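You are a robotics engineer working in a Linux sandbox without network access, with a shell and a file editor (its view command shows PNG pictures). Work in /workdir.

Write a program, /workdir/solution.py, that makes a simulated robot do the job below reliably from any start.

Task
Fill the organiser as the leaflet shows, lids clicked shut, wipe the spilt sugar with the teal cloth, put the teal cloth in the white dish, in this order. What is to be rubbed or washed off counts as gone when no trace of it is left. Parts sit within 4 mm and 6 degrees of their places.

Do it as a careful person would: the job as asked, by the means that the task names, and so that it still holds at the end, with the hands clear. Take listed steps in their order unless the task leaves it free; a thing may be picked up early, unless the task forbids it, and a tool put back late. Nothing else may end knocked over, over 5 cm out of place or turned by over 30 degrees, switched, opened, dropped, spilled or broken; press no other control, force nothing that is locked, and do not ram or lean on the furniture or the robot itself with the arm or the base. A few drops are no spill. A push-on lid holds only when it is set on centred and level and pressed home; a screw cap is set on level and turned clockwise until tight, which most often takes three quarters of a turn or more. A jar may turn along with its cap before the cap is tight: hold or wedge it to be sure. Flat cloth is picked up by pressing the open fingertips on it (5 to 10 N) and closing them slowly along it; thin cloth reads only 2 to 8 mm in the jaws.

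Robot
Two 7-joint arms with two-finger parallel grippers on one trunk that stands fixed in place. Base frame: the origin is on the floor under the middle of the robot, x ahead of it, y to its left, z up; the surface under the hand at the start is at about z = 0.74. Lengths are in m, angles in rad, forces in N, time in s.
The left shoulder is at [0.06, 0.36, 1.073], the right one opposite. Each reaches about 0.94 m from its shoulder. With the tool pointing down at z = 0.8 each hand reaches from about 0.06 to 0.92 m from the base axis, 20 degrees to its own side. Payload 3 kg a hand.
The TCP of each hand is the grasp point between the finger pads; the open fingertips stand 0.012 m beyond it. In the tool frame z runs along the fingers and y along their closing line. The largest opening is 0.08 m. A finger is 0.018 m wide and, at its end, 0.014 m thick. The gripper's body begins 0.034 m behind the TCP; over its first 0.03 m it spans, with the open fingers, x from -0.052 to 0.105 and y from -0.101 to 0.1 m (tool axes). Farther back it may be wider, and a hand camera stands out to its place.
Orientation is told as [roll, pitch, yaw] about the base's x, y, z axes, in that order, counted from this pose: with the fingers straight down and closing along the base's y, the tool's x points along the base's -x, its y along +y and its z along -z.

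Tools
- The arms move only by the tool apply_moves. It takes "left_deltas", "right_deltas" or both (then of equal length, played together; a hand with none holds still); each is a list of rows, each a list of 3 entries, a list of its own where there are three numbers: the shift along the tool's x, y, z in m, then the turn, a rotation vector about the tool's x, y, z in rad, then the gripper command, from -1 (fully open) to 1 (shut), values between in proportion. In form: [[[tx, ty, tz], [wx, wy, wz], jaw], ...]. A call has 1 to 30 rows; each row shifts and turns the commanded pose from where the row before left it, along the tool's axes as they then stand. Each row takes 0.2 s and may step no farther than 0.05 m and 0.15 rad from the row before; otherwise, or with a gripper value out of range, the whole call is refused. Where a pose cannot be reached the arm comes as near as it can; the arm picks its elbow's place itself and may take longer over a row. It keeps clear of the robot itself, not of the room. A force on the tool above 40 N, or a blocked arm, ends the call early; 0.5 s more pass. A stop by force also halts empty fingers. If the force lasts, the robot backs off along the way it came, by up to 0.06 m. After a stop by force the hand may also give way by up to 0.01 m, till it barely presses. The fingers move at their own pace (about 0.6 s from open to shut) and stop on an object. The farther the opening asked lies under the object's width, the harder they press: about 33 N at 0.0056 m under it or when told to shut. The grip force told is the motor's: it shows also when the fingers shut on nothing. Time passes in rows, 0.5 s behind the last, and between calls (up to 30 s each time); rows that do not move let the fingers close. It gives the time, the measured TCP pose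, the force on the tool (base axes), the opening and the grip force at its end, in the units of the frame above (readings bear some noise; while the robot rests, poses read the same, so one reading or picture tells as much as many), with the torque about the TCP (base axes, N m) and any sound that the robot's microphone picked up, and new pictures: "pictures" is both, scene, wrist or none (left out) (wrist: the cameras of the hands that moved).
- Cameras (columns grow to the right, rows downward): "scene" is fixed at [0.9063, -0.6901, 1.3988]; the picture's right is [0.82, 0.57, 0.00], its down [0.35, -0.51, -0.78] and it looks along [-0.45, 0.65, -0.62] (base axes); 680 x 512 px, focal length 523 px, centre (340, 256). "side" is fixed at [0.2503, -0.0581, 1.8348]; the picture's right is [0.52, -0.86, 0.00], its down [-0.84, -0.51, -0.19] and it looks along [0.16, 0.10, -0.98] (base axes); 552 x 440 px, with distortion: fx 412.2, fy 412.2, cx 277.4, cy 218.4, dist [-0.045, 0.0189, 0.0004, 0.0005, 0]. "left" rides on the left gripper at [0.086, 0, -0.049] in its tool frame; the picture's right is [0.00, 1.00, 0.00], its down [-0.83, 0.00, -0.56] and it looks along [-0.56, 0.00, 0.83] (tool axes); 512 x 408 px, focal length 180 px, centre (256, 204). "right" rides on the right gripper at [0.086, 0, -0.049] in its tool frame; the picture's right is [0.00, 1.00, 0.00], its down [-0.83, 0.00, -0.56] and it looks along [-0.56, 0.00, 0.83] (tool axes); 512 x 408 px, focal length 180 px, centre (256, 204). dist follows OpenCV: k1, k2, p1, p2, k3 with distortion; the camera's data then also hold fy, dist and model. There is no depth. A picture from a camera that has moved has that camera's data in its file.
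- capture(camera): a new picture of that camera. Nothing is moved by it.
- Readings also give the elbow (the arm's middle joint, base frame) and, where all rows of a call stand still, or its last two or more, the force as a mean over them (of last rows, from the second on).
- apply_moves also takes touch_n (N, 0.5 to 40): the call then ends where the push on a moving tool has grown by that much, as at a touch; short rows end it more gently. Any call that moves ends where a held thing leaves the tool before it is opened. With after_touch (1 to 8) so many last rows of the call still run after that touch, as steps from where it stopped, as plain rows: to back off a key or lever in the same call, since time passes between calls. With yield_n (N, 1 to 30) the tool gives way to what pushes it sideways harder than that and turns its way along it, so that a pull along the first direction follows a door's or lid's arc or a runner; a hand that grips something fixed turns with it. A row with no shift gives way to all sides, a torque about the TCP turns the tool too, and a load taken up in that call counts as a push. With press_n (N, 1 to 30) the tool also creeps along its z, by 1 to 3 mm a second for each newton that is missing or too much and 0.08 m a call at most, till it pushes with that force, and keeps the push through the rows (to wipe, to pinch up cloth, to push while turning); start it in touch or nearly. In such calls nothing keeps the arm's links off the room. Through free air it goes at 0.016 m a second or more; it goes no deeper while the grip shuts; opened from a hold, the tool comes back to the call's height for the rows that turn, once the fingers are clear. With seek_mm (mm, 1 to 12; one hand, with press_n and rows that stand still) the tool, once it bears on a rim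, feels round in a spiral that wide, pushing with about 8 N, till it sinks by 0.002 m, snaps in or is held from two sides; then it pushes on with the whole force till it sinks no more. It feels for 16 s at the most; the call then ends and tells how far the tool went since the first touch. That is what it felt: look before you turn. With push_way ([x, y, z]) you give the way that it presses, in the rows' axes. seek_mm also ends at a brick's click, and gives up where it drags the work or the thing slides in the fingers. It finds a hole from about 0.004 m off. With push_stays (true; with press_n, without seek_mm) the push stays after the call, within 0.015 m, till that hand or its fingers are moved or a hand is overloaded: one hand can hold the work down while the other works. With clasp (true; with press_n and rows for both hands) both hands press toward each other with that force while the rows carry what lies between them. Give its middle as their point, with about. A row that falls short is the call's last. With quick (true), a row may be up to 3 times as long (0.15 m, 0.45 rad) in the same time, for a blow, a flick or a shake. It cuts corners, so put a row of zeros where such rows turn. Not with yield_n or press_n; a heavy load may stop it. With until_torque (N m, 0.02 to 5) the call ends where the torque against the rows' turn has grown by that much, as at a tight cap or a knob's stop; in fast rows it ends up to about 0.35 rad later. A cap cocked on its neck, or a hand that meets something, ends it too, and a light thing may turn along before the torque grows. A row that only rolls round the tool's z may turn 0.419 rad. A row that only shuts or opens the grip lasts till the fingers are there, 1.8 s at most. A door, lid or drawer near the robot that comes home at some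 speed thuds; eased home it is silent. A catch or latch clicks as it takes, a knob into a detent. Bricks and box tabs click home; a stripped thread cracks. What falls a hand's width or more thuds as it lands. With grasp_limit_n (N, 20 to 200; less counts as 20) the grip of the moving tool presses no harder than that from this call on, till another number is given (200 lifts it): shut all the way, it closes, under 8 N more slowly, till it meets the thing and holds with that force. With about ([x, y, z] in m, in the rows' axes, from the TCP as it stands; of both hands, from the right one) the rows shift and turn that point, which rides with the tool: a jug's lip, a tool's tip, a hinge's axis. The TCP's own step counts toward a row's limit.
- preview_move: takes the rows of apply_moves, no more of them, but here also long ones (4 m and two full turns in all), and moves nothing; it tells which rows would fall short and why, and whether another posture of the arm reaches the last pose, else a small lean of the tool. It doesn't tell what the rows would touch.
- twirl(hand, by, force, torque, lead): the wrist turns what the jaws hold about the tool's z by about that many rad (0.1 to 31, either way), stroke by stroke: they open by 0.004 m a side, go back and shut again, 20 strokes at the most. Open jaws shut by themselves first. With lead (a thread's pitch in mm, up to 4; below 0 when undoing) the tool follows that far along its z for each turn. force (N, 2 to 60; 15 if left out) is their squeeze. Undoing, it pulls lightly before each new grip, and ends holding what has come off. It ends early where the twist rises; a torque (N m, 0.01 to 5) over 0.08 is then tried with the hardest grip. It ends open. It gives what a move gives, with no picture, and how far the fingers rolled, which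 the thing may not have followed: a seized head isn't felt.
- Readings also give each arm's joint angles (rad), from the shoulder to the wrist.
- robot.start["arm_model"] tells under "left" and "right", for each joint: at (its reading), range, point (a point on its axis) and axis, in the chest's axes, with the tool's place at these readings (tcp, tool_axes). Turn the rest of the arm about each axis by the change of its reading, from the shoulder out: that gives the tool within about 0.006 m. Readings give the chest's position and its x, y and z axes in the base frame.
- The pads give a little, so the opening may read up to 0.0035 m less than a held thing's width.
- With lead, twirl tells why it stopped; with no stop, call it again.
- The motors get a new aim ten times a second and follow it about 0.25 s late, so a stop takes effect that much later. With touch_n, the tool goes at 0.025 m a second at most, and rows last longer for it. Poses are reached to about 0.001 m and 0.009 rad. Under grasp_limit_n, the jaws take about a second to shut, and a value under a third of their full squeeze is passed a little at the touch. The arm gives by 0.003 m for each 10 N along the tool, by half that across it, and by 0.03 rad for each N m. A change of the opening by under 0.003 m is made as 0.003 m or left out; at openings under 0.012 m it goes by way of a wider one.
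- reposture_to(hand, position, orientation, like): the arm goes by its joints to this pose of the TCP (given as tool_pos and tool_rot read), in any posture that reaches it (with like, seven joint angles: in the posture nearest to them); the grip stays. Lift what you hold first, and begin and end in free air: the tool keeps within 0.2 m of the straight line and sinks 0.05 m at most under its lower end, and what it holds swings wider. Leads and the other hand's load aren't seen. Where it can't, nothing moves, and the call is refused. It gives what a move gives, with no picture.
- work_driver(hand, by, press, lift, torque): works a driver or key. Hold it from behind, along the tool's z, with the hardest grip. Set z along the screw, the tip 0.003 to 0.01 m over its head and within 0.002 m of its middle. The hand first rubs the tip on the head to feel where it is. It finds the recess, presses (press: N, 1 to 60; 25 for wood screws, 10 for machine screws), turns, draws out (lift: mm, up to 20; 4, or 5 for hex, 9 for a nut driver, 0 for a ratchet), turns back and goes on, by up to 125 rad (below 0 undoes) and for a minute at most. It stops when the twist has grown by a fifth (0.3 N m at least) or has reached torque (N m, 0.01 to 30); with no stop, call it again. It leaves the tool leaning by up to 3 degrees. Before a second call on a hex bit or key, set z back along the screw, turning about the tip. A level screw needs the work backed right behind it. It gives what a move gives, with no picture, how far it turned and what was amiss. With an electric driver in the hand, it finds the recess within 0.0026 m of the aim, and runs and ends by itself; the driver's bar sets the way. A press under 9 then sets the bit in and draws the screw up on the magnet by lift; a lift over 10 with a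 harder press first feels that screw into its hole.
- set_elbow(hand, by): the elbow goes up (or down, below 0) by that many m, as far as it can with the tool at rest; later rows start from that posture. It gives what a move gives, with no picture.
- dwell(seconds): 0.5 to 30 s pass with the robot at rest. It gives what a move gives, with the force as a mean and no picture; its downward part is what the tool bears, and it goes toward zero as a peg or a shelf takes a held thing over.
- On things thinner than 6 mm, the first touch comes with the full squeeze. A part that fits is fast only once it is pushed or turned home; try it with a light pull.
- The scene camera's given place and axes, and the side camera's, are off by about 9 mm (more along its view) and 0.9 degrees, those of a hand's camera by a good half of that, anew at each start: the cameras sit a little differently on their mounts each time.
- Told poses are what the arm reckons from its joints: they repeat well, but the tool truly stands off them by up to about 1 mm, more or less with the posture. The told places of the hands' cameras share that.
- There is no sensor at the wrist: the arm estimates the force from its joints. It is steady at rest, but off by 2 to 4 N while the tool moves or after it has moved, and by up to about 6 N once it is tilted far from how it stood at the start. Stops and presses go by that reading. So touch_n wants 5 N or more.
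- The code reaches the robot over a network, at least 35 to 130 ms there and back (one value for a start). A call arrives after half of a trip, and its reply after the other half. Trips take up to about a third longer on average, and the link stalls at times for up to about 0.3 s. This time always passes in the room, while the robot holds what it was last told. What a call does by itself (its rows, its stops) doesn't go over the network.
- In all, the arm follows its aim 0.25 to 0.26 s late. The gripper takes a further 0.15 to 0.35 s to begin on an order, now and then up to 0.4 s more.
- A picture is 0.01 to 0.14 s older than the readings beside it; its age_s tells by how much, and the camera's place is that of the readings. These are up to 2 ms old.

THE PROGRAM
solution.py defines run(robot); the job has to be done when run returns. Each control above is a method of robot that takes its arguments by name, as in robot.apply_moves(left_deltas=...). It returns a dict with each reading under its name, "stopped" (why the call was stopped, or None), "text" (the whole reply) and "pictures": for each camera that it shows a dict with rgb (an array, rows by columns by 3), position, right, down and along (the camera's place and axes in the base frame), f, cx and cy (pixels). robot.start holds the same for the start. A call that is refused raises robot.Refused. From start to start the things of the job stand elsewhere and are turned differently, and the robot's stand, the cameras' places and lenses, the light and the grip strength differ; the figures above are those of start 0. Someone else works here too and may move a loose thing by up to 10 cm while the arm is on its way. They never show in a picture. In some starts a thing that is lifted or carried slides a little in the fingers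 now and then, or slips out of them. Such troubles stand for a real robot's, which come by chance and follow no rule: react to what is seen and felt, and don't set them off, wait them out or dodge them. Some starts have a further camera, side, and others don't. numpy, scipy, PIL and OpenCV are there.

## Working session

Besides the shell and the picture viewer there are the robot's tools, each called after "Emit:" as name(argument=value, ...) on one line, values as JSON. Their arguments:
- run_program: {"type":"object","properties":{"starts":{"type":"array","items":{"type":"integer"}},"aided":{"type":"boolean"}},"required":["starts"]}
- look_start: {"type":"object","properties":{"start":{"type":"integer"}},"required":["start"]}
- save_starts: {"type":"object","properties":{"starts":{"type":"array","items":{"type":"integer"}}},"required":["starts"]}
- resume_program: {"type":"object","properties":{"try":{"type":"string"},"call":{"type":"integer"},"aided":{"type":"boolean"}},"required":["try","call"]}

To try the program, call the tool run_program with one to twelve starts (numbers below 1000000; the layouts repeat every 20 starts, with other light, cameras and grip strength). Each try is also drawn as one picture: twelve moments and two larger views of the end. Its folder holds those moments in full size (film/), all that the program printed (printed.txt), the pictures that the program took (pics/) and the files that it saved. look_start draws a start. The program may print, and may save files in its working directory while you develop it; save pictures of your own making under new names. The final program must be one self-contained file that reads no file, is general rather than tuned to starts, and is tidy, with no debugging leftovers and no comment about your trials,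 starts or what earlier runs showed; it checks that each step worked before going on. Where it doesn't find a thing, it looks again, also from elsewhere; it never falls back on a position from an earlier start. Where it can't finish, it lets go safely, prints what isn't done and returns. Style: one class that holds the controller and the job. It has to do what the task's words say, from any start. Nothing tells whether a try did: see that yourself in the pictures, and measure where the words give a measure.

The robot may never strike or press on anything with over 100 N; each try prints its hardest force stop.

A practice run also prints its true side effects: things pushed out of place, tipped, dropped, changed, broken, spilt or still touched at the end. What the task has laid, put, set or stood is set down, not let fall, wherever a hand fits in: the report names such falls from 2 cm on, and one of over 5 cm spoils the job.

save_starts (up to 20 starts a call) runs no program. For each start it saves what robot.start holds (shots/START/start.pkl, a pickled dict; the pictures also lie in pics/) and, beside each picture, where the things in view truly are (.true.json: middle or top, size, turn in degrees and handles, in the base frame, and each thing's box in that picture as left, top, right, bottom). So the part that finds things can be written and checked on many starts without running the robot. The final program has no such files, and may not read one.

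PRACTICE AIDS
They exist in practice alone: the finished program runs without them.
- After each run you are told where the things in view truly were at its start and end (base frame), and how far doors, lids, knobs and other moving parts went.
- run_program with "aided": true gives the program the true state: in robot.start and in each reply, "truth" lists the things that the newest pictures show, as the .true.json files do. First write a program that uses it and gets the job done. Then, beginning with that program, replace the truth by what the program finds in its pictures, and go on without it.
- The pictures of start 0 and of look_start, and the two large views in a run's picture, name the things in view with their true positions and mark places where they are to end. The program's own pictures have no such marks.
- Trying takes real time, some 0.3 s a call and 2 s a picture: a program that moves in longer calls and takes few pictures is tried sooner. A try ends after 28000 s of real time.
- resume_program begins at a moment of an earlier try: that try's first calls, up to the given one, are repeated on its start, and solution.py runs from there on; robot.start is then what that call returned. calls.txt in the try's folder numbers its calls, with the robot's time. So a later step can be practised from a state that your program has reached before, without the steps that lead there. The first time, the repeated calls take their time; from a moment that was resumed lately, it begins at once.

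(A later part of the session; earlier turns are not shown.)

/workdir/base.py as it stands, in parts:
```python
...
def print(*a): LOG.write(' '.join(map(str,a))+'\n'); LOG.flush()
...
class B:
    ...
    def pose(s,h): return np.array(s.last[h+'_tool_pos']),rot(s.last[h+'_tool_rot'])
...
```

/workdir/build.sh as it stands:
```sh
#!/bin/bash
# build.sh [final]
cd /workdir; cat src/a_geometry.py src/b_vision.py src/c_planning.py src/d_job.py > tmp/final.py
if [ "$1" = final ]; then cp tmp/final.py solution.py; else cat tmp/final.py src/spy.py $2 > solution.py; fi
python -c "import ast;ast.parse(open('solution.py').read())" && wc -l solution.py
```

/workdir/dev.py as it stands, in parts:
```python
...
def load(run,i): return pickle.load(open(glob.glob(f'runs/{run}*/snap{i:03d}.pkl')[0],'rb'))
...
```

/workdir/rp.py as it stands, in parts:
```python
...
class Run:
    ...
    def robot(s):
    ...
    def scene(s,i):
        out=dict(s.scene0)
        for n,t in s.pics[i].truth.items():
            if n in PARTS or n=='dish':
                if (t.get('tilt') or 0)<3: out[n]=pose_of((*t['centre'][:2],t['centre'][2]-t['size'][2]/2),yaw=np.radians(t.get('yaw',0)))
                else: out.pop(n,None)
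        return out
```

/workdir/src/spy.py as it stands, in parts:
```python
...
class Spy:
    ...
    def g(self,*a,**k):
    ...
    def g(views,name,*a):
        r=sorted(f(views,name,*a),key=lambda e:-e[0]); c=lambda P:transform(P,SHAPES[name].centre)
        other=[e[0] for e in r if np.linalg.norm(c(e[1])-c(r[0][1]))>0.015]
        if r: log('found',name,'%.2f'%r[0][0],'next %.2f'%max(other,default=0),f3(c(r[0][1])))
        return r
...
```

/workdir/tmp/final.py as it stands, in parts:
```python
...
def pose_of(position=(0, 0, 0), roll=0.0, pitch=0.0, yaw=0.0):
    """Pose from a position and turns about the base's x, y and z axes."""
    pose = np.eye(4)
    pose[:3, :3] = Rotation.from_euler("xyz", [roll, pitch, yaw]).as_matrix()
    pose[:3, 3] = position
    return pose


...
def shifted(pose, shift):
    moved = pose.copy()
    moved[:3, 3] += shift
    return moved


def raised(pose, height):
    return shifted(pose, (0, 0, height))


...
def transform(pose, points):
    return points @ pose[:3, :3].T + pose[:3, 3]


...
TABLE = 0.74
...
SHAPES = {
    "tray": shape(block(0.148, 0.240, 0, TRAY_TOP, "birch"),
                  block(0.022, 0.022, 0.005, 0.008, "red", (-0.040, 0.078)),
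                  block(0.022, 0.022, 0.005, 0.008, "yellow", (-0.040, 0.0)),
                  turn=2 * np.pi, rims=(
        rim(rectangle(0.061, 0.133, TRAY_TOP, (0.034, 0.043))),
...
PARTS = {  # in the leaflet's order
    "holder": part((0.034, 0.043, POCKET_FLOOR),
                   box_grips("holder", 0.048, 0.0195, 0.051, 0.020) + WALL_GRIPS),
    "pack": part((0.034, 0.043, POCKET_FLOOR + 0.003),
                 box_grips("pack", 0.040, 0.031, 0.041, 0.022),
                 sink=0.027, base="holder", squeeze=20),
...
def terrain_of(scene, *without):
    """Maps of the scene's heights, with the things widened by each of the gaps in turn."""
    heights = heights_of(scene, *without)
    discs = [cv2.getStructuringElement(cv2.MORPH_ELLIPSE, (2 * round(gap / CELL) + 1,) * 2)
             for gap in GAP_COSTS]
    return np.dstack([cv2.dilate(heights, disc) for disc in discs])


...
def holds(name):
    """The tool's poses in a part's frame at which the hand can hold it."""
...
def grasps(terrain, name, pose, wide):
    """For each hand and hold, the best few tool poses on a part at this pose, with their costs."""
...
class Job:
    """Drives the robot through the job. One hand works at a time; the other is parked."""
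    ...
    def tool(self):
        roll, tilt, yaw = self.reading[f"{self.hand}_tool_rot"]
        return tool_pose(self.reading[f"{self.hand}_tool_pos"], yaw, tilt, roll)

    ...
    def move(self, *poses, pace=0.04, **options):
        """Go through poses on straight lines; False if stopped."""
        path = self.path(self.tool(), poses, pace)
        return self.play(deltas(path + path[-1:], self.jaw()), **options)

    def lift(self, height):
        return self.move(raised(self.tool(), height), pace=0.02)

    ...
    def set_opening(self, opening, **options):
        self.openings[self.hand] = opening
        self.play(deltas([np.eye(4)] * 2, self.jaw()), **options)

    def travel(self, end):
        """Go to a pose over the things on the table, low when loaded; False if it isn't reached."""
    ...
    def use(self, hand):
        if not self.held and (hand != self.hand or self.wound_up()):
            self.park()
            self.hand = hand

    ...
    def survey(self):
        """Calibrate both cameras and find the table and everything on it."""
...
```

```bash
cd /workdir && cat > tmp/q2.py <<'EOF'
import pickle,numpy as np
np.set_printoptions(suppress=True,precision=1,linewidth=200)
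def calls(d):
    with open(d+'/rec.pkl','rb') as f:
        while True:
            try: yield pickle.load(f)
            except EOFError: return
C=list(calls('runs/029_start1')); fl=lambda r:next(t for t in r['truth'] if t['name']=='peach flask')
i=0
for a in range(3,len(C)-1):
    n,k,r=C[a]
    if k.get('grasp_limit_n')==20:
        p=C[a-1][2]; o=C[a+1][2]; yaw=p['right_tool_rot'][2]; y=np.array([-np.sin(yaw),np.cos(yaw)])
        off=lambda r:1000*(np.array(fl(r)['centre'][:2])-r['right_tool_pos'][:2])@y
        print(i,'h %.1f'%(1000*r['right_tool_pos'][2]-740),'relyaw %.0f'%((np.degrees(yaw)-fl(r)['yaw'])%360),'off %.0f %.0f %.0f'%(off(p),off(r),off(o)),'w',r['right_grip_width'],'Fz %.1f'%r['right_wrist_force'][2],'STOP' if r['stopped'] else '',end=' | ' if i%2==0 else '\n'); i+=1
EOF
python tmp/q2.py
```

```text
0 h 104.9 relyaw 3 off 0 -0 -0 w 0.0554 Fz 0.6  | 1 h 105.1 relyaw 338 off 0 0 0 w 0.0557 Fz 1.1 
2 h 105.0 relyaw 344 off 0 0 -8 w 0.0552 Fz 1.1  | 3 h 105.4 relyaw 344 off -5 -0 -6 w 0.0552 Fz 13.4 
4 h 104.5 relyaw 337 off -1 1 -0 w 0.0557 Fz 1.7  | 5 h 105.3 relyaw 10 off -0 -0 -0 w 0.0547 Fz 1.4 
6 h 105.8 relyaw 337 off -1 0 0 w 0.0557 Fz 2.1  | 7 h 104.4 relyaw 353 off -0 -0 -0 w 0.0552 Fz 0.4 
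8 h 105.2 relyaw 326 off 1 0 1 w 0.0545 Fz -0.3  | 9 h 105.3 relyaw 354 off -1 1 1 w 0.0552 Fz 0.5 
10 h 105.8 relyaw 2 off -1 -0 -0 w 0.0554 Fz 1.3  | 11 h 104.7 relyaw 331 off 0 0 0 w 0.0552 Fz -0.6 
12 h 105.9 relyaw 333 off 0 1 1 w 0.0554 Fz -0.3  | 13 h 105.3 relyaw 3 off -1 -0 -0 w 0.0554 Fz 0.8 
14 h 105.4 relyaw 337 off 0 0 0 w 0.0557 Fz 0.5  | 15 h 104.4 relyaw 3 off 0 0 0 w 0.0554 Fz -0.4 
16 h 105.1 relyaw 1 off -1 0 7 w 0.0554 Fz 1.3  | 17 h 105.2 relyaw 1 off 5 -0 8 w 0.0554 Fz 16.0 
18 h 105.0 relyaw 2 off 6 0 8 w 0.0554 Fz 13.3  | 19 h 105.1 relyaw 2 off 4 -1 7 w 0.0554 Fz 10.8 
20 h 105.5 relyaw 1 off 5 -0 -0 w 0.0552 Fz 13.5  | 21 h 105.3 relyaw 1 off 0 0 0 w 0.0552 Fz 13.8 
22 h 105.3 relyaw 1 off 0 0 0 w 0.0554 Fz 14.0  | 23 h 105.2 relyaw 2 off 0 1 -8 w 0.0554 Fz 18.1 
24 h 105.1 relyaw 1 off 7 1 9 w 0.0554 Fz 6.7  | 25 h 105.1 relyaw 2 off 5 0 8 w 0.0554 Fz 12.5 
26 h 105.5 relyaw 2 off 6 -0 -0 w 0.055 Fz 11.9  | 27 h 105.2 relyaw 1 off 0 0 0 w 0.055 Fz 16.4 
28 h 105.1 relyaw 1 off -0 -0 0 w 0.0552 Fz 14.3  | 29 h 105.3 relyaw 1 off -0 0 -0 w 0.0552 Fz 16.3 
30 h 105.5 relyaw 2 off 0 0 0 w 0.0552 Fz 14.7  | 31 h 105.2 relyaw 1 off -0 -0 -0 w 0.0552 Fz 15.4 
32 h 104.6 relyaw 1 off -8 0 -8 w 0.0557 Fz 13.9  | 33 h 105.4 relyaw 2 off -8 1 -8 w 0.0554 Fz -0.5 
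34 h 105.3 relyaw 2 off -6 1 -7 w 0.0554 Fz 9.7  | 35 h 105.1 relyaw 2 off 4 -1 7 w 0.0557 Fz 8.5 
36 h 105.4 relyaw 1 off 5 -0 8 w 0.0554 Fz 7.8  | 37 h 105.2 relyaw 1 off 0 0 0 w 0.0552 Fz 15.0 
38 h 105.4 relyaw 2 off -0 -0 0 w 0.0554 Fz 10.5  | 39 h 105.2 relyaw 2 off 1 1 -8 w 0.0554 Fz 11.4 
40 h 92.4 relyaw 357 off -5 0 0 w 0.0557 Fz 0.3  | 41 h 105.4 relyaw 13 off 0 0 0 w 0.0547 Fz 0.4 
42 h 105.1 relyaw 356 off 0 0 0 w 0.0554 Fz 1.6  | 43 h 105.2 relyaw 23 off 0 -0 -7 w 0.0554 Fz -0.6 
44 h 105.0 relyaw 23 off -7 -0 -7 w 0.0554 Fz 14.5  | 45 h 105.1 relyaw 23 off -8 -1 -8 w 0.0554 Fz 9.6 
46 h 105.2 relyaw 22 off -4 0 -8 w 0.0554 Fz 19.0  | 47 h 105.3 relyaw 346 off -1 1 -0 w 0.055 Fz 0.6 
48 h 104.9 relyaw 351 off 1 1 1 w 0.055 Fz -0.3  | 49 h 104.1 relyaw 22 off 1 0 0 w 0.0557 Fz -0.2 
50 h 105.1 relyaw 13 off 1 0 0 w 0.0547 Fz -0.2  | 51 h 104.8 relyaw 349 off -0 1 1 w 0.0545 Fz -0.3 
52 h 105.4 relyaw 9 off -0 -0 1 w 0.055 Fz -0.7  | 53 h 105.4 relyaw 16 off -0 -0 -0 w 0.0552 Fz -0.9 
54 h 105.2 relyaw 352 off -1 1 0 w 0.055 Fz -0.2  | 55 h 104.4 relyaw 358 off -0 0 0 w 0.0557 Fz 0.7 
56 h 105.0 relyaw 353 off -0 0 9 w 0.055 Fz 0.2  | 57 h 104.8 relyaw 354 off 5 -1 8 w 0.055 Fz 15.5 
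58 h 105.1 relyaw 353 off 4 -0 8 w 0.0552 Fz 9.2  | 59 h 104.8 relyaw 353 off 6 1 9 w 0.0552 Fz 8.9 
```

```bash
cd /workdir; cat > tmp/x1.py <<'EOF'
def run(robot):
    j=Job(Spy(robot)); JOB[0]=j; j.survey(); g=np.random.default_rng(zlib.crc32(robot.start['pictures']['left']['rgb'][:4].tobytes()))
    x=round(j.scene['tray'][0,3]*20); y=round(j.scene['tray'][1,3]*20)
    LEAN=LEANS.get((round(TRUTH['sugar']['centre'][0]*1000),round(TRUTH['sugar']['centre'][1]*1000)),0)
    print('lean',LEAN)
    for N in ('flask','cover','holder','soy','pot','cap'):
        picks=grasps(terrain_of(j.scene,N),N,j.scene[N],True); opts=[]
        for (hand,i),tools in picks.items():
            h=holds(N)[i]; lean=np.degrees(np.arccos(np.clip(-h.pose[2,2],-1,1)))
            if h.cost==0 and abs(lean-LEAN)<1 and h.width==PARTS[N].grips[0].width: opts.append((tools[0][0],hand,h,tools[0][1]))
        if not opts: print(N,'no plan'); continue
        _,hand,h,T=min(opts,key=lambda e:e[0]); j.use(hand); j.openings[hand]=h.wide; j.travel(raised(T,0.08)); j.robot.capture(camera=hand)
        C=lambda:np.array(TRUTH[N]['centre']); T=shifted(T,(C()-transform(j.scene[N],SHAPES[N].centre))*(1,1,0)); j.move(T,pace=0.01); c0=C(); out=[]; nominal=T[2,3]
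        def stuck():
            j.set_opening(0,grasp_limit_n=40); c=C(); j.set_opening(h.narrow); return np.linalg.norm(C()-c)>0.003
        for d in np.r_[np.arange(-1.2,5.5,0.08),np.arange(-0.8,0.8,0.04)]:
            P=shifted(T,(C()-c0)*(1,1,0)+(0,0,d/1000))
            if not SHAPES[N].turn: P=shifted(pose_of(C()),(0,0,0))@pose_of(yaw=g.uniform(-.15,.15))@pose_of(-C())@P
            j.move(P); dz=(j.tool()[2,3]-nominal)*1000
            if stuck():
                for k in range(1,9):
                    S=j.tool(); j.move(raised(S,-0.016),pace=0.003,touch_n=39); U=j.tool(); j.move(U@pose_of(yaw=0.15),U@pose_of(yaw=-0.15),U)
                    j.move(raised(j.tool(),0.01)); j.move(shifted(T,(C()-c0)*(1,1,0)+(0,0,0.003)))
                    if not stuck(): break
                out.append('%.1f(%d)'%(dz,k))
                if k==8 or TRUTH[N].get('tilt',0)>8: break
        print(N,'TCP %.4f'%(nominal-TABLE),'stuck at',*out); j.set_opening(h.wide); j.lift(0.1)
        j.scene[N]=shifted(j.scene[N],(C()-c0)*(1,1,0))
LEANS={(395,0):0,(345,-100):0,(395,-50):9,(445,0):18,(495,-50):27,(495,-100):9}
EOF
./build.sh dev tmp/x1.py
```

```text
1952 solution.py
```

Emit:
run_program(starts=[0,3,8,12,7,11], aided=true)

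```text
start 0: the program ran to its end; ended at 1785 s after 1301 calls; force stops 46, the hardest at 86 N; side effects: or pot cap on the floor; or cover is still touched; picture: runs/030_start0/film.png
truly, at the start (base frame, m): tissue holder middle [0.395, 0.191, 0.755], turned 170.0 degrees; tissue pack middle [0.327, 0.037, 0.763], turned 86.0 degrees; peach flask middle [0.59, -0.14, 0.8], turned -136.0 degrees; soy sauce cruet middle [0.375, -0.175, 0.783], turned -163.0 degrees; vinegar cruet middle [0.395, -0.026, 0.783], turned -53.0 degrees; toothpick pot middle [0.398, -0.328, 0.77], turned -118.0 degrees; tissue cover middle [0.623, 0.268, 0.762], turned 151.0 degrees; toothpick cap middle [0.302, -0.17, 0.752], turned -11.0 degrees; teal cloth middle [0.378, 0.341, 0.745], its own corners [[0.324, 0.393, 0.741], [0.322, 0.387, 0.744], [0.321, 0.385, 0.746], [0.329, 0.391, 0.749]], 28% lying open; spilt sugar middle [0.395, 0.0, 0.74], turned 90.0 degrees; white dish top [0.542, -0.348, 0.743], turned 88.0 degrees; white dish middle [0.542, -0.348, 0.748], turned -92.0 degrees; leaflet middle [0.855, -0.086, 0.873], turned -95.0 degrees
truly, at the end (base frame, m): tissue holder middle [0.325, 0.191, 0.755], turned 164.0 degrees; tissue pack middle [0.327, 0.037, 0.763], turned 86.0 degrees; peach flask middle [0.713, 0.268, 0.8], turned -79.0 degrees; soy sauce cruet middle [0.588, -0.134, 0.783], turned -104.0 degrees; vinegar cruet middle [0.42, 0.01, 0.783], turned 33.0 degrees; toothpick pot middle [0.46, -0.379, 0.771], turned -116.0 degrees; tissue cover middle [0.186, -0.205, 0.842], turned 91.0 degrees; toothpick cap middle [0.129, -0.279, 0.017], turned -132.0 degrees; teal cloth middle [0.378, 0.341, 0.745], its own corners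 [[0.324, 0.393, 0.741], [0.322, 0.387, 0.744], [0.321, 0.385, 0.746], [0.329, 0.391, 0.749]], 28% lying open; spilt sugar middle [0.395, 0.0, 0.74], turned 90.0 degrees; white dish top [0.556, -0.352, 0.743], turned 93.0 degrees; white dish middle [0.556, -0.352, 0.748], turned -87.0 degrees; brush comb middle [0.46, -0.815, 0.751], turned -90.0 degrees
lean 0
flask TCP 0.1050 stuck at -0.9(8)
cover TCP 0.0300 stuck at 25.3(8)
holder no plan
soy TCP 0.0790 stuck at 1.1(1) 2.6(1) 0.5(4) -0.1(1) 1.2(1) 0.8(1) 0.5(1) 0.5(1) 1.2(1) 3.0(1) 2.0(1) 3.7(1) 2.7(2) 2.2(2) 2.3(1) 3.1(2) 3.0(1) 4.2(1) 4.1(5) 3.5(1) 0.3(1) 0.9(1) 0.1(1) 0.3(1) 0.1(1) -0.4(1) 0.2(1) 2.3(2)
pot TCP 0.0410 stuck at 2.8(1)
cap TCP 0.0178 stuck at 7.1(2)

start 3: the program ran to its end; ended at 3057 s after 2373 calls; force stops 6, the hardest at 58 N; side effects: none; picture: runs/030_start3/film.png
truly, at the start (base frame, m): tissue holder middle [0.577, 0.107, 0.755], turned 6.0 degrees; tissue pack middle [0.395, 0.049, 0.763], turned -65.0 degrees; peach flask middle [0.408, -0.137, 0.8], turned -153.0 degrees; soy sauce cruet middle [0.54, -0.263, 0.783], turned 137.0 degrees; vinegar cruet middle [0.435, -0.273, 0.783], turned -103.0 degrees; toothpick pot middle [0.303, -0.349, 0.77], turned 57.0 degrees; tissue cover middle [0.579, 0.211, 0.762], turned -165.0 degrees; toothpick cap middle [0.316, -0.253, 0.752], turned -118.0 degrees; teal cloth middle [0.328, 0.241, 0.745], its own corners [[0.274, 0.293, 0.741], [0.271, 0.287, 0.744], [0.271, 0.286, 0.746], [0.279, 0.291, 0.749]], 28% lying open; spilt sugar middle [0.345, -0.1, 0.74], turned 90.0 degrees; white dish top [0.48, -0.416, 0.743], turned 81.0 degrees; white dish middle [0.48, -0.416, 0.748], turned -99.0 degrees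; leaflet middle [0.793, -0.01, 0.873], turned -90.0 degrees
truly, at the end (base frame, m): tissue holder middle [0.571, 0.159, 0.755], turned 6.0 degrees; tissue pack middle [0.395, 0.049, 0.763], turned -65.0 degrees; peach flask middle [0.401, -0.139, 0.8], turned -155.0 degrees; soy sauce cruet middle [0.549, -0.273, 0.783], turned 135.0 degrees; vinegar cruet middle [0.435, -0.273, 0.783], turned -103.0 degrees; toothpick pot middle [0.34, -0.372, 0.771], turned 55.0 degrees; tissue cover middle [0.571, 0.248, 0.762], turned -166.0 degrees; toothpick cap middle [0.377, -0.233, 0.752], turned -122.0 degrees; teal cloth middle [0.328, 0.241, 0.745], its own corners [[0.274, 0.293, 0.741], [0.271, 0.287, 0.744], [0.271, 0.286, 0.746], [0.279, 0.291, 0.749]], 28% lying open; spilt sugar middle [0.345, -0.1, 0.74], turned 90.0 degrees; white dish top [0.48, -0.416, 0.743], turned 81.0 degrees; white dish middle [0.48, -0.416, 0.748], turned -99.0 degrees
lean 0
flask TCP 0.1050 stuck at 0.7(4) 0.8(4)
cover TCP 0.0300 stuck at 4.5(1)
holder TCP 0.0315 stuck at
soy TCP 0.0790 stuck at
pot TCP 0.0410 stuck at
cap TCP 0.0178 stuck at 2.1(1)

start 8: the program ran to its end; ended at 2890 s after 2327 calls; force stops 2, the hardest at 49 N; side effects: none; picture: runs/030_start8/film.png
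truly, at the start (base frame, m): tissue holder middle [0.701, 0.21, 0.755], turned 34.0 degrees; tissue pack middle [0.438, 0.121, 0.763], turned 105.0 degrees; peach flask middle [0.355, -0.231, 0.8], turned 113.0 degrees; soy sauce cruet middle [0.429, -0.009, 0.783], turned 26.0 degrees; vinegar cruet middle [0.349, 0.036, 0.783], turned 153.0 degrees; toothpick pot middle [0.351, -0.079, 0.77], turned -152.0 degrees; tissue cover middle [0.549, 0.29, 0.762], turned -97.0 degrees; toothpick cap middle [0.505, -0.331, 0.752], turned 131.0 degrees; teal cloth middle [0.378, 0.291, 0.745], its own corners [[0.324, 0.343, 0.741], [0.322, 0.337, 0.744], [0.321, 0.335, 0.746], [0.329, 0.341, 0.749]], 28% lying open; spilt sugar middle [0.395, -0.05, 0.74], turned 90.0 degrees; white dish top [0.631, -0.247, 0.743], turned 90.0 degrees; white dish middle [0.631, -0.247, 0.748], turned -90.0 degrees; leaflet middle [0.84, -0.087, 0.873], turned -92.0 degrees
truly, at the end (base frame, m): tissue holder middle [0.674, 0.247, 0.755], turned 34.0 degrees; tissue pack middle [0.438, 0.121, 0.763], turned 105.0 degrees; peach flask middle [0.346, -0.235, 0.8], turned 113.0 degrees; soy sauce cruet middle [0.45, -0.007, 0.783], turned 21.0 degrees; vinegar cruet middle [0.349, 0.036, 0.783], turned 153.0 degrees; toothpick pot middle [0.415, -0.089, 0.771], turned -156.0 degrees; tissue cover middle [0.562, 0.288, 0.762], turned -97.0 degrees; toothpick cap middle [0.539, -0.361, 0.752], turned 131.0 degrees; teal cloth middle [0.378, 0.291, 0.745], its own corners [[0.324, 0.343, 0.741], [0.322, 0.337, 0.744], [0.321, 0.335, 0.746], [0.329, 0.341, 0.749]], 28% lying open; spilt sugar middle [0.395, -0.05, 0.74], turned 90.0 degrees; white dish top [0.631, -0.247, 0.743], turned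 90.0 degrees; white dish middle [0.631, -0.247, 0.748], turned -90.0 degrees; leaflet middle [0.84, -0.087, 0.873], turned -92.0 degrees
lean 9
flask TCP 0.1063 stuck at
cover TCP 0.0313 stuck at
holder TCP 0.0328 stuck at
soy TCP 0.0803 stuck at
pot TCP 0.0423 stuck at
cap TCP 0.0191 stuck at 0.1(1) 0.6(1) 0.1(1)

start 12: the program ran to its end; ended at 3030 s after 2378 calls; force stops 5, the hardest at 44 N; side effects: none; picture: runs/030_start12/film.png
truly, at the start (base frame, m): tissue holder middle [0.792, 0.26, 0.755], turned 92.0 degrees; tissue pack middle [0.459, 0.079, 0.763], turned -76.0 degrees; peach flask middle [0.467, -0.044, 0.8], turned -146.0 degrees; soy sauce cruet middle [0.695, -0.164, 0.783], turned -39.0 degrees; vinegar cruet middle [0.397, -0.195, 0.783], turned -135.0 degrees; toothpick pot middle [0.559, -0.138, 0.77], turned 20.0 degrees; tissue cover middle [0.589, 0.34, 0.762], turned -78.0 degrees; toothpick cap middle [0.472, -0.182, 0.752], turned -87.0 degrees; teal cloth middle [0.428, 0.341, 0.745], its own corners [[0.374, 0.393, 0.741], [0.372, 0.387, 0.744], [0.371, 0.385, 0.746], [0.379, 0.391, 0.749]], 28% lying open; spilt sugar middle [0.445, 0.0, 0.74], turned 90.0 degrees; white dish top [0.519, -0.341, 0.743], turned 103.0 degrees; white dish middle [0.519, -0.341, 0.748], turned -77.0 degrees; leaflet middle [0.901, -0.036, 0.873], turned -92.0 degrees
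truly, at the end (base frame, m): tissue holder middle [0.785, 0.262, 0.755], turned 90.0 degrees; tissue pack middle [0.459, 0.079, 0.763], turned -76.0 degrees; peach flask middle [0.464, -0.044, 0.8], turned -149.0 degrees; soy sauce cruet middle [0.698, -0.168, 0.783], turned -41.0 degrees; vinegar cruet middle [0.396, -0.206, 0.783], turned -134.0 degrees; toothpick pot middle [0.553, -0.135, 0.771], turned 27.0 degrees; tissue cover middle [0.587, 0.345, 0.762], turned -78.0 degrees; toothpick cap middle [0.503, -0.201, 0.752], turned -79.0 degrees; teal cloth middle [0.428, 0.341, 0.745], its own corners [[0.374, 0.393, 0.741], [0.372, 0.387, 0.744], [0.371, 0.385, 0.746], [0.379, 0.391, 0.749]], 28% lying open; spilt sugar middle [0.445, 0.0, 0.74], turned 90.0 degrees; white dish top [0.519, -0.341, 0.743], turned 103.0 degrees; white dish middle [0.519, -0.341, 0.748], turned -77.0 degrees; leaflet middle [0.901, -0.036, 0.873], turned -92.0 degrees
lean 18
flask TCP 0.1072 stuck at
cover TCP 0.0322 stuck at
holder TCP 0.0337 stuck at -1.0(1) -0.7(1)
soy TCP 0.0812 stuck at
pot TCP 0.0432 stuck at
cap TCP 0.0200 stuck at -1.1(1) 5.8(1) 5.5(1) -0.5(1) -0.3(1) 0.7(1) 0.1(1) 0.3(1) 0.4(1)

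start 7: the program ran to its end; ended at 3089 s after 2338 calls; force stops 0; side effects: none; picture: runs/030_start7/film.png
truly, at the start (base frame, m): tissue holder middle [0.741, 0.189, 0.755], turned -73.0 degrees; tissue pack middle [0.475, 0.114, 0.763], turned 113.0 degrees; peach flask middle [0.55, -0.016, 0.8], turned 125.0 degrees; soy sauce cruet middle [0.459, -0.067, 0.783], turned 76.0 degrees; vinegar cruet middle [0.454, -0.17, 0.783], turned 115.0 degrees; toothpick pot middle [0.487, -0.335, 0.77], turned 22.0 degrees; tissue cover middle [0.619, 0.18, 0.762], turned -113.0 degrees; toothpick cap middle [0.445, 0.004, 0.752], turned -28.0 degrees; teal cloth middle [0.478, 0.291, 0.745], its own corners [[0.424, 0.343, 0.741], [0.421, 0.337, 0.744], [0.421, 0.336, 0.746], [0.429, 0.341, 0.749]], 28% lying open; spilt sugar middle [0.495, -0.05, 0.74], turned 90.0 degrees; white dish top [0.648, -0.296, 0.743], turned -89.0 degrees; white dish middle [0.648, -0.296, 0.748], turned 91.0 degrees
truly, at the end (base frame, m): tissue holder middle [0.747, 0.185, 0.755], turned -73.0 degrees; tissue pack middle [0.475, 0.115, 0.763], turned 113.0 degrees; peach flask middle [0.551, -0.02, 0.8], turned 127.0 degrees; soy sauce cruet middle [0.455, -0.068, 0.783], turned 72.0 degrees; vinegar cruet middle [0.454, -0.17, 0.783], turned 115.0 degrees; toothpick pot middle [0.487, -0.338, 0.771], turned 20.0 degrees; tissue cover middle [0.642, 0.176, 0.762], turned -112.0 degrees; toothpick cap middle [0.446, 0.002, 0.752], turned -26.0 degrees; teal cloth middle [0.478, 0.291, 0.745], its own corners [[0.424, 0.343, 0.741], [0.421, 0.337, 0.744], [0.421, 0.336, 0.746], [0.429, 0.341, 0.749]], 28% lying open; spilt sugar middle [0.495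, -0.05, 0.74], turned 90.0 degrees; white dish top [0.648, -0.296, 0.743], turned -89.0 degrees; white dish middle [0.648, -0.296, 0.748], turned 91.0 degrees
lean 27
flask TCP 0.1078 stuck at
cover TCP 0.0328 stuck at
holder TCP 0.0343 stuck at 4.8(1)
soy TCP 0.0818 stuck at
pot TCP 0.0438 stuck at
cap TCP 0.0206 stuck at -1.4(1) 3.9(1) 4.5(1) 4.6(1)

start 11: the program ran to its end; ended at 3072 s after 2355 calls; force stops 0; side effects: none; picture: runs/030_start11/film.png
truly, at the start (base frame, m): tissue holder middle [0.731, 0.144, 0.755], turned 47.0 degrees; tissue pack middle [0.462, 0.072, 0.763], turned 108.0 degrees; peach flask middle [0.536, -0.177, 0.8], turned -124.0 degrees; soy sauce cruet middle [0.568, -0.001, 0.783], turned 53.0 degrees; vinegar cruet middle [0.632, -0.231, 0.783], turned -63.0 degrees; toothpick pot middle [0.482, -0.327, 0.77], turned 79.0 degrees; tissue cover middle [0.681, 0.339, 0.762], turned -69.0 degrees; toothpick cap middle [0.41, -0.2, 0.752], turned -45.0 degrees; teal cloth middle [0.478, 0.241, 0.745], its own corners [[0.424, 0.293, 0.741], [0.421, 0.287, 0.744], [0.421, 0.286, 0.746], [0.429, 0.291, 0.749]], 28% lying open; spilt sugar middle [0.495, -0.1, 0.74], turned 90.0 degrees; white dish top [0.663, -0.461, 0.743], turned 98.0 degrees; white dish middle [0.663, -0.461, 0.748], turned -82.0 degrees
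truly, at the end (base frame, m): tissue holder middle [0.752, 0.125, 0.755], turned 48.0 degrees; tissue pack middle [0.462, 0.072, 0.763], turned 108.0 degrees; peach flask middle [0.546, -0.178, 0.8], turned -128.0 degrees; soy sauce cruet middle [0.567, -0.006, 0.783], turned 56.0 degrees; vinegar cruet middle [0.632, -0.231, 0.783], turned -63.0 degrees; toothpick pot middle [0.559, -0.265, 0.771], turned 69.0 degrees; tissue cover middle [0.702, 0.351, 0.762], turned -69.0 degrees; toothpick cap middle [0.436, -0.207, 0.752], turned -52.0 degrees; teal cloth middle [0.478, 0.241, 0.745], its own corners [[0.424, 0.293, 0.741], [0.421, 0.287, 0.744], [0.421, 0.286, 0.746], [0.429, 0.291, 0.749]], 28% lying open; spilt sugar middle [0.495, -0.1, 0.74], turned 90.0 degrees; white dish top [0.663, -0.461, 0.743], turned 98.0 degrees; white dish middle [0.663, -0.461, 0.748], turned -82.0 degrees
lean 9
flask TCP 0.1063 stuck at
cover TCP 0.0313 stuck at
holder TCP 0.0328 stuck at 3.9(1) 4.4(1)
soy TCP 0.0803 stuck at
pot TCP 0.0423 stuck at
cap TCP 0.0191 stuck at 0.9(1) 0.9(1) 0.2(1) 0.6(1) 1.3(1)
```

```bash
cd /workdir && ls && wc -l src/*.py && cat build.sh mkinj.sh
```

```text
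an.py
an2.py
base.py
build.sh
colstat.py
data.py
dev.py
exp.py
expcore.py
expmain.py
fitshape.py
fittray.py
layouts.py
mkc.py
mkcal.py
mkinj.sh
pics
rp.py
runs
shots
solution.py
src
start0
swatch.py
t1.py
tmp
tp1.py
tv1.py
tv2.py
tv3.py
tv4.py
tv5.py
tv6.py
vt.py
  380 src/a_geometry.py
  562 src/b_vision.py
  267 src/c_planning.py
  626 src/d_job.py
   23 src/inject.py
   88 src/spy.py
 1946 total
#!/bin/bash
# build.sh [final]
cd /workdir; cat src/a_geometry.py src/b_vision.py src/c_planning.py src/d_job.py > tmp/final.py
if [ "$1" = final ]; then cp tmp/final.py solution.py; else cat tmp/final.py src/spy.py $2 > solution.py; fi
python -c "import ast;ast.parse(open('solution.py').read())" && wc -l solution.py
#!/bin/bash
# mkinj.sh SEED NDROP HARSH [names...]
s=$1; n=$2; h=$3; shift 3; c=${*:-holder pack cover flask soy vinegar pot cap cloth}
(echo "SEED,NDROP,HARSH,CHOICE=$s,$n,$h,'$c'.split()"; cat /workdir/src/inject.py) > /workdir/tmp/inj.py; /workdir/build.sh dev tmp/inj.py
```

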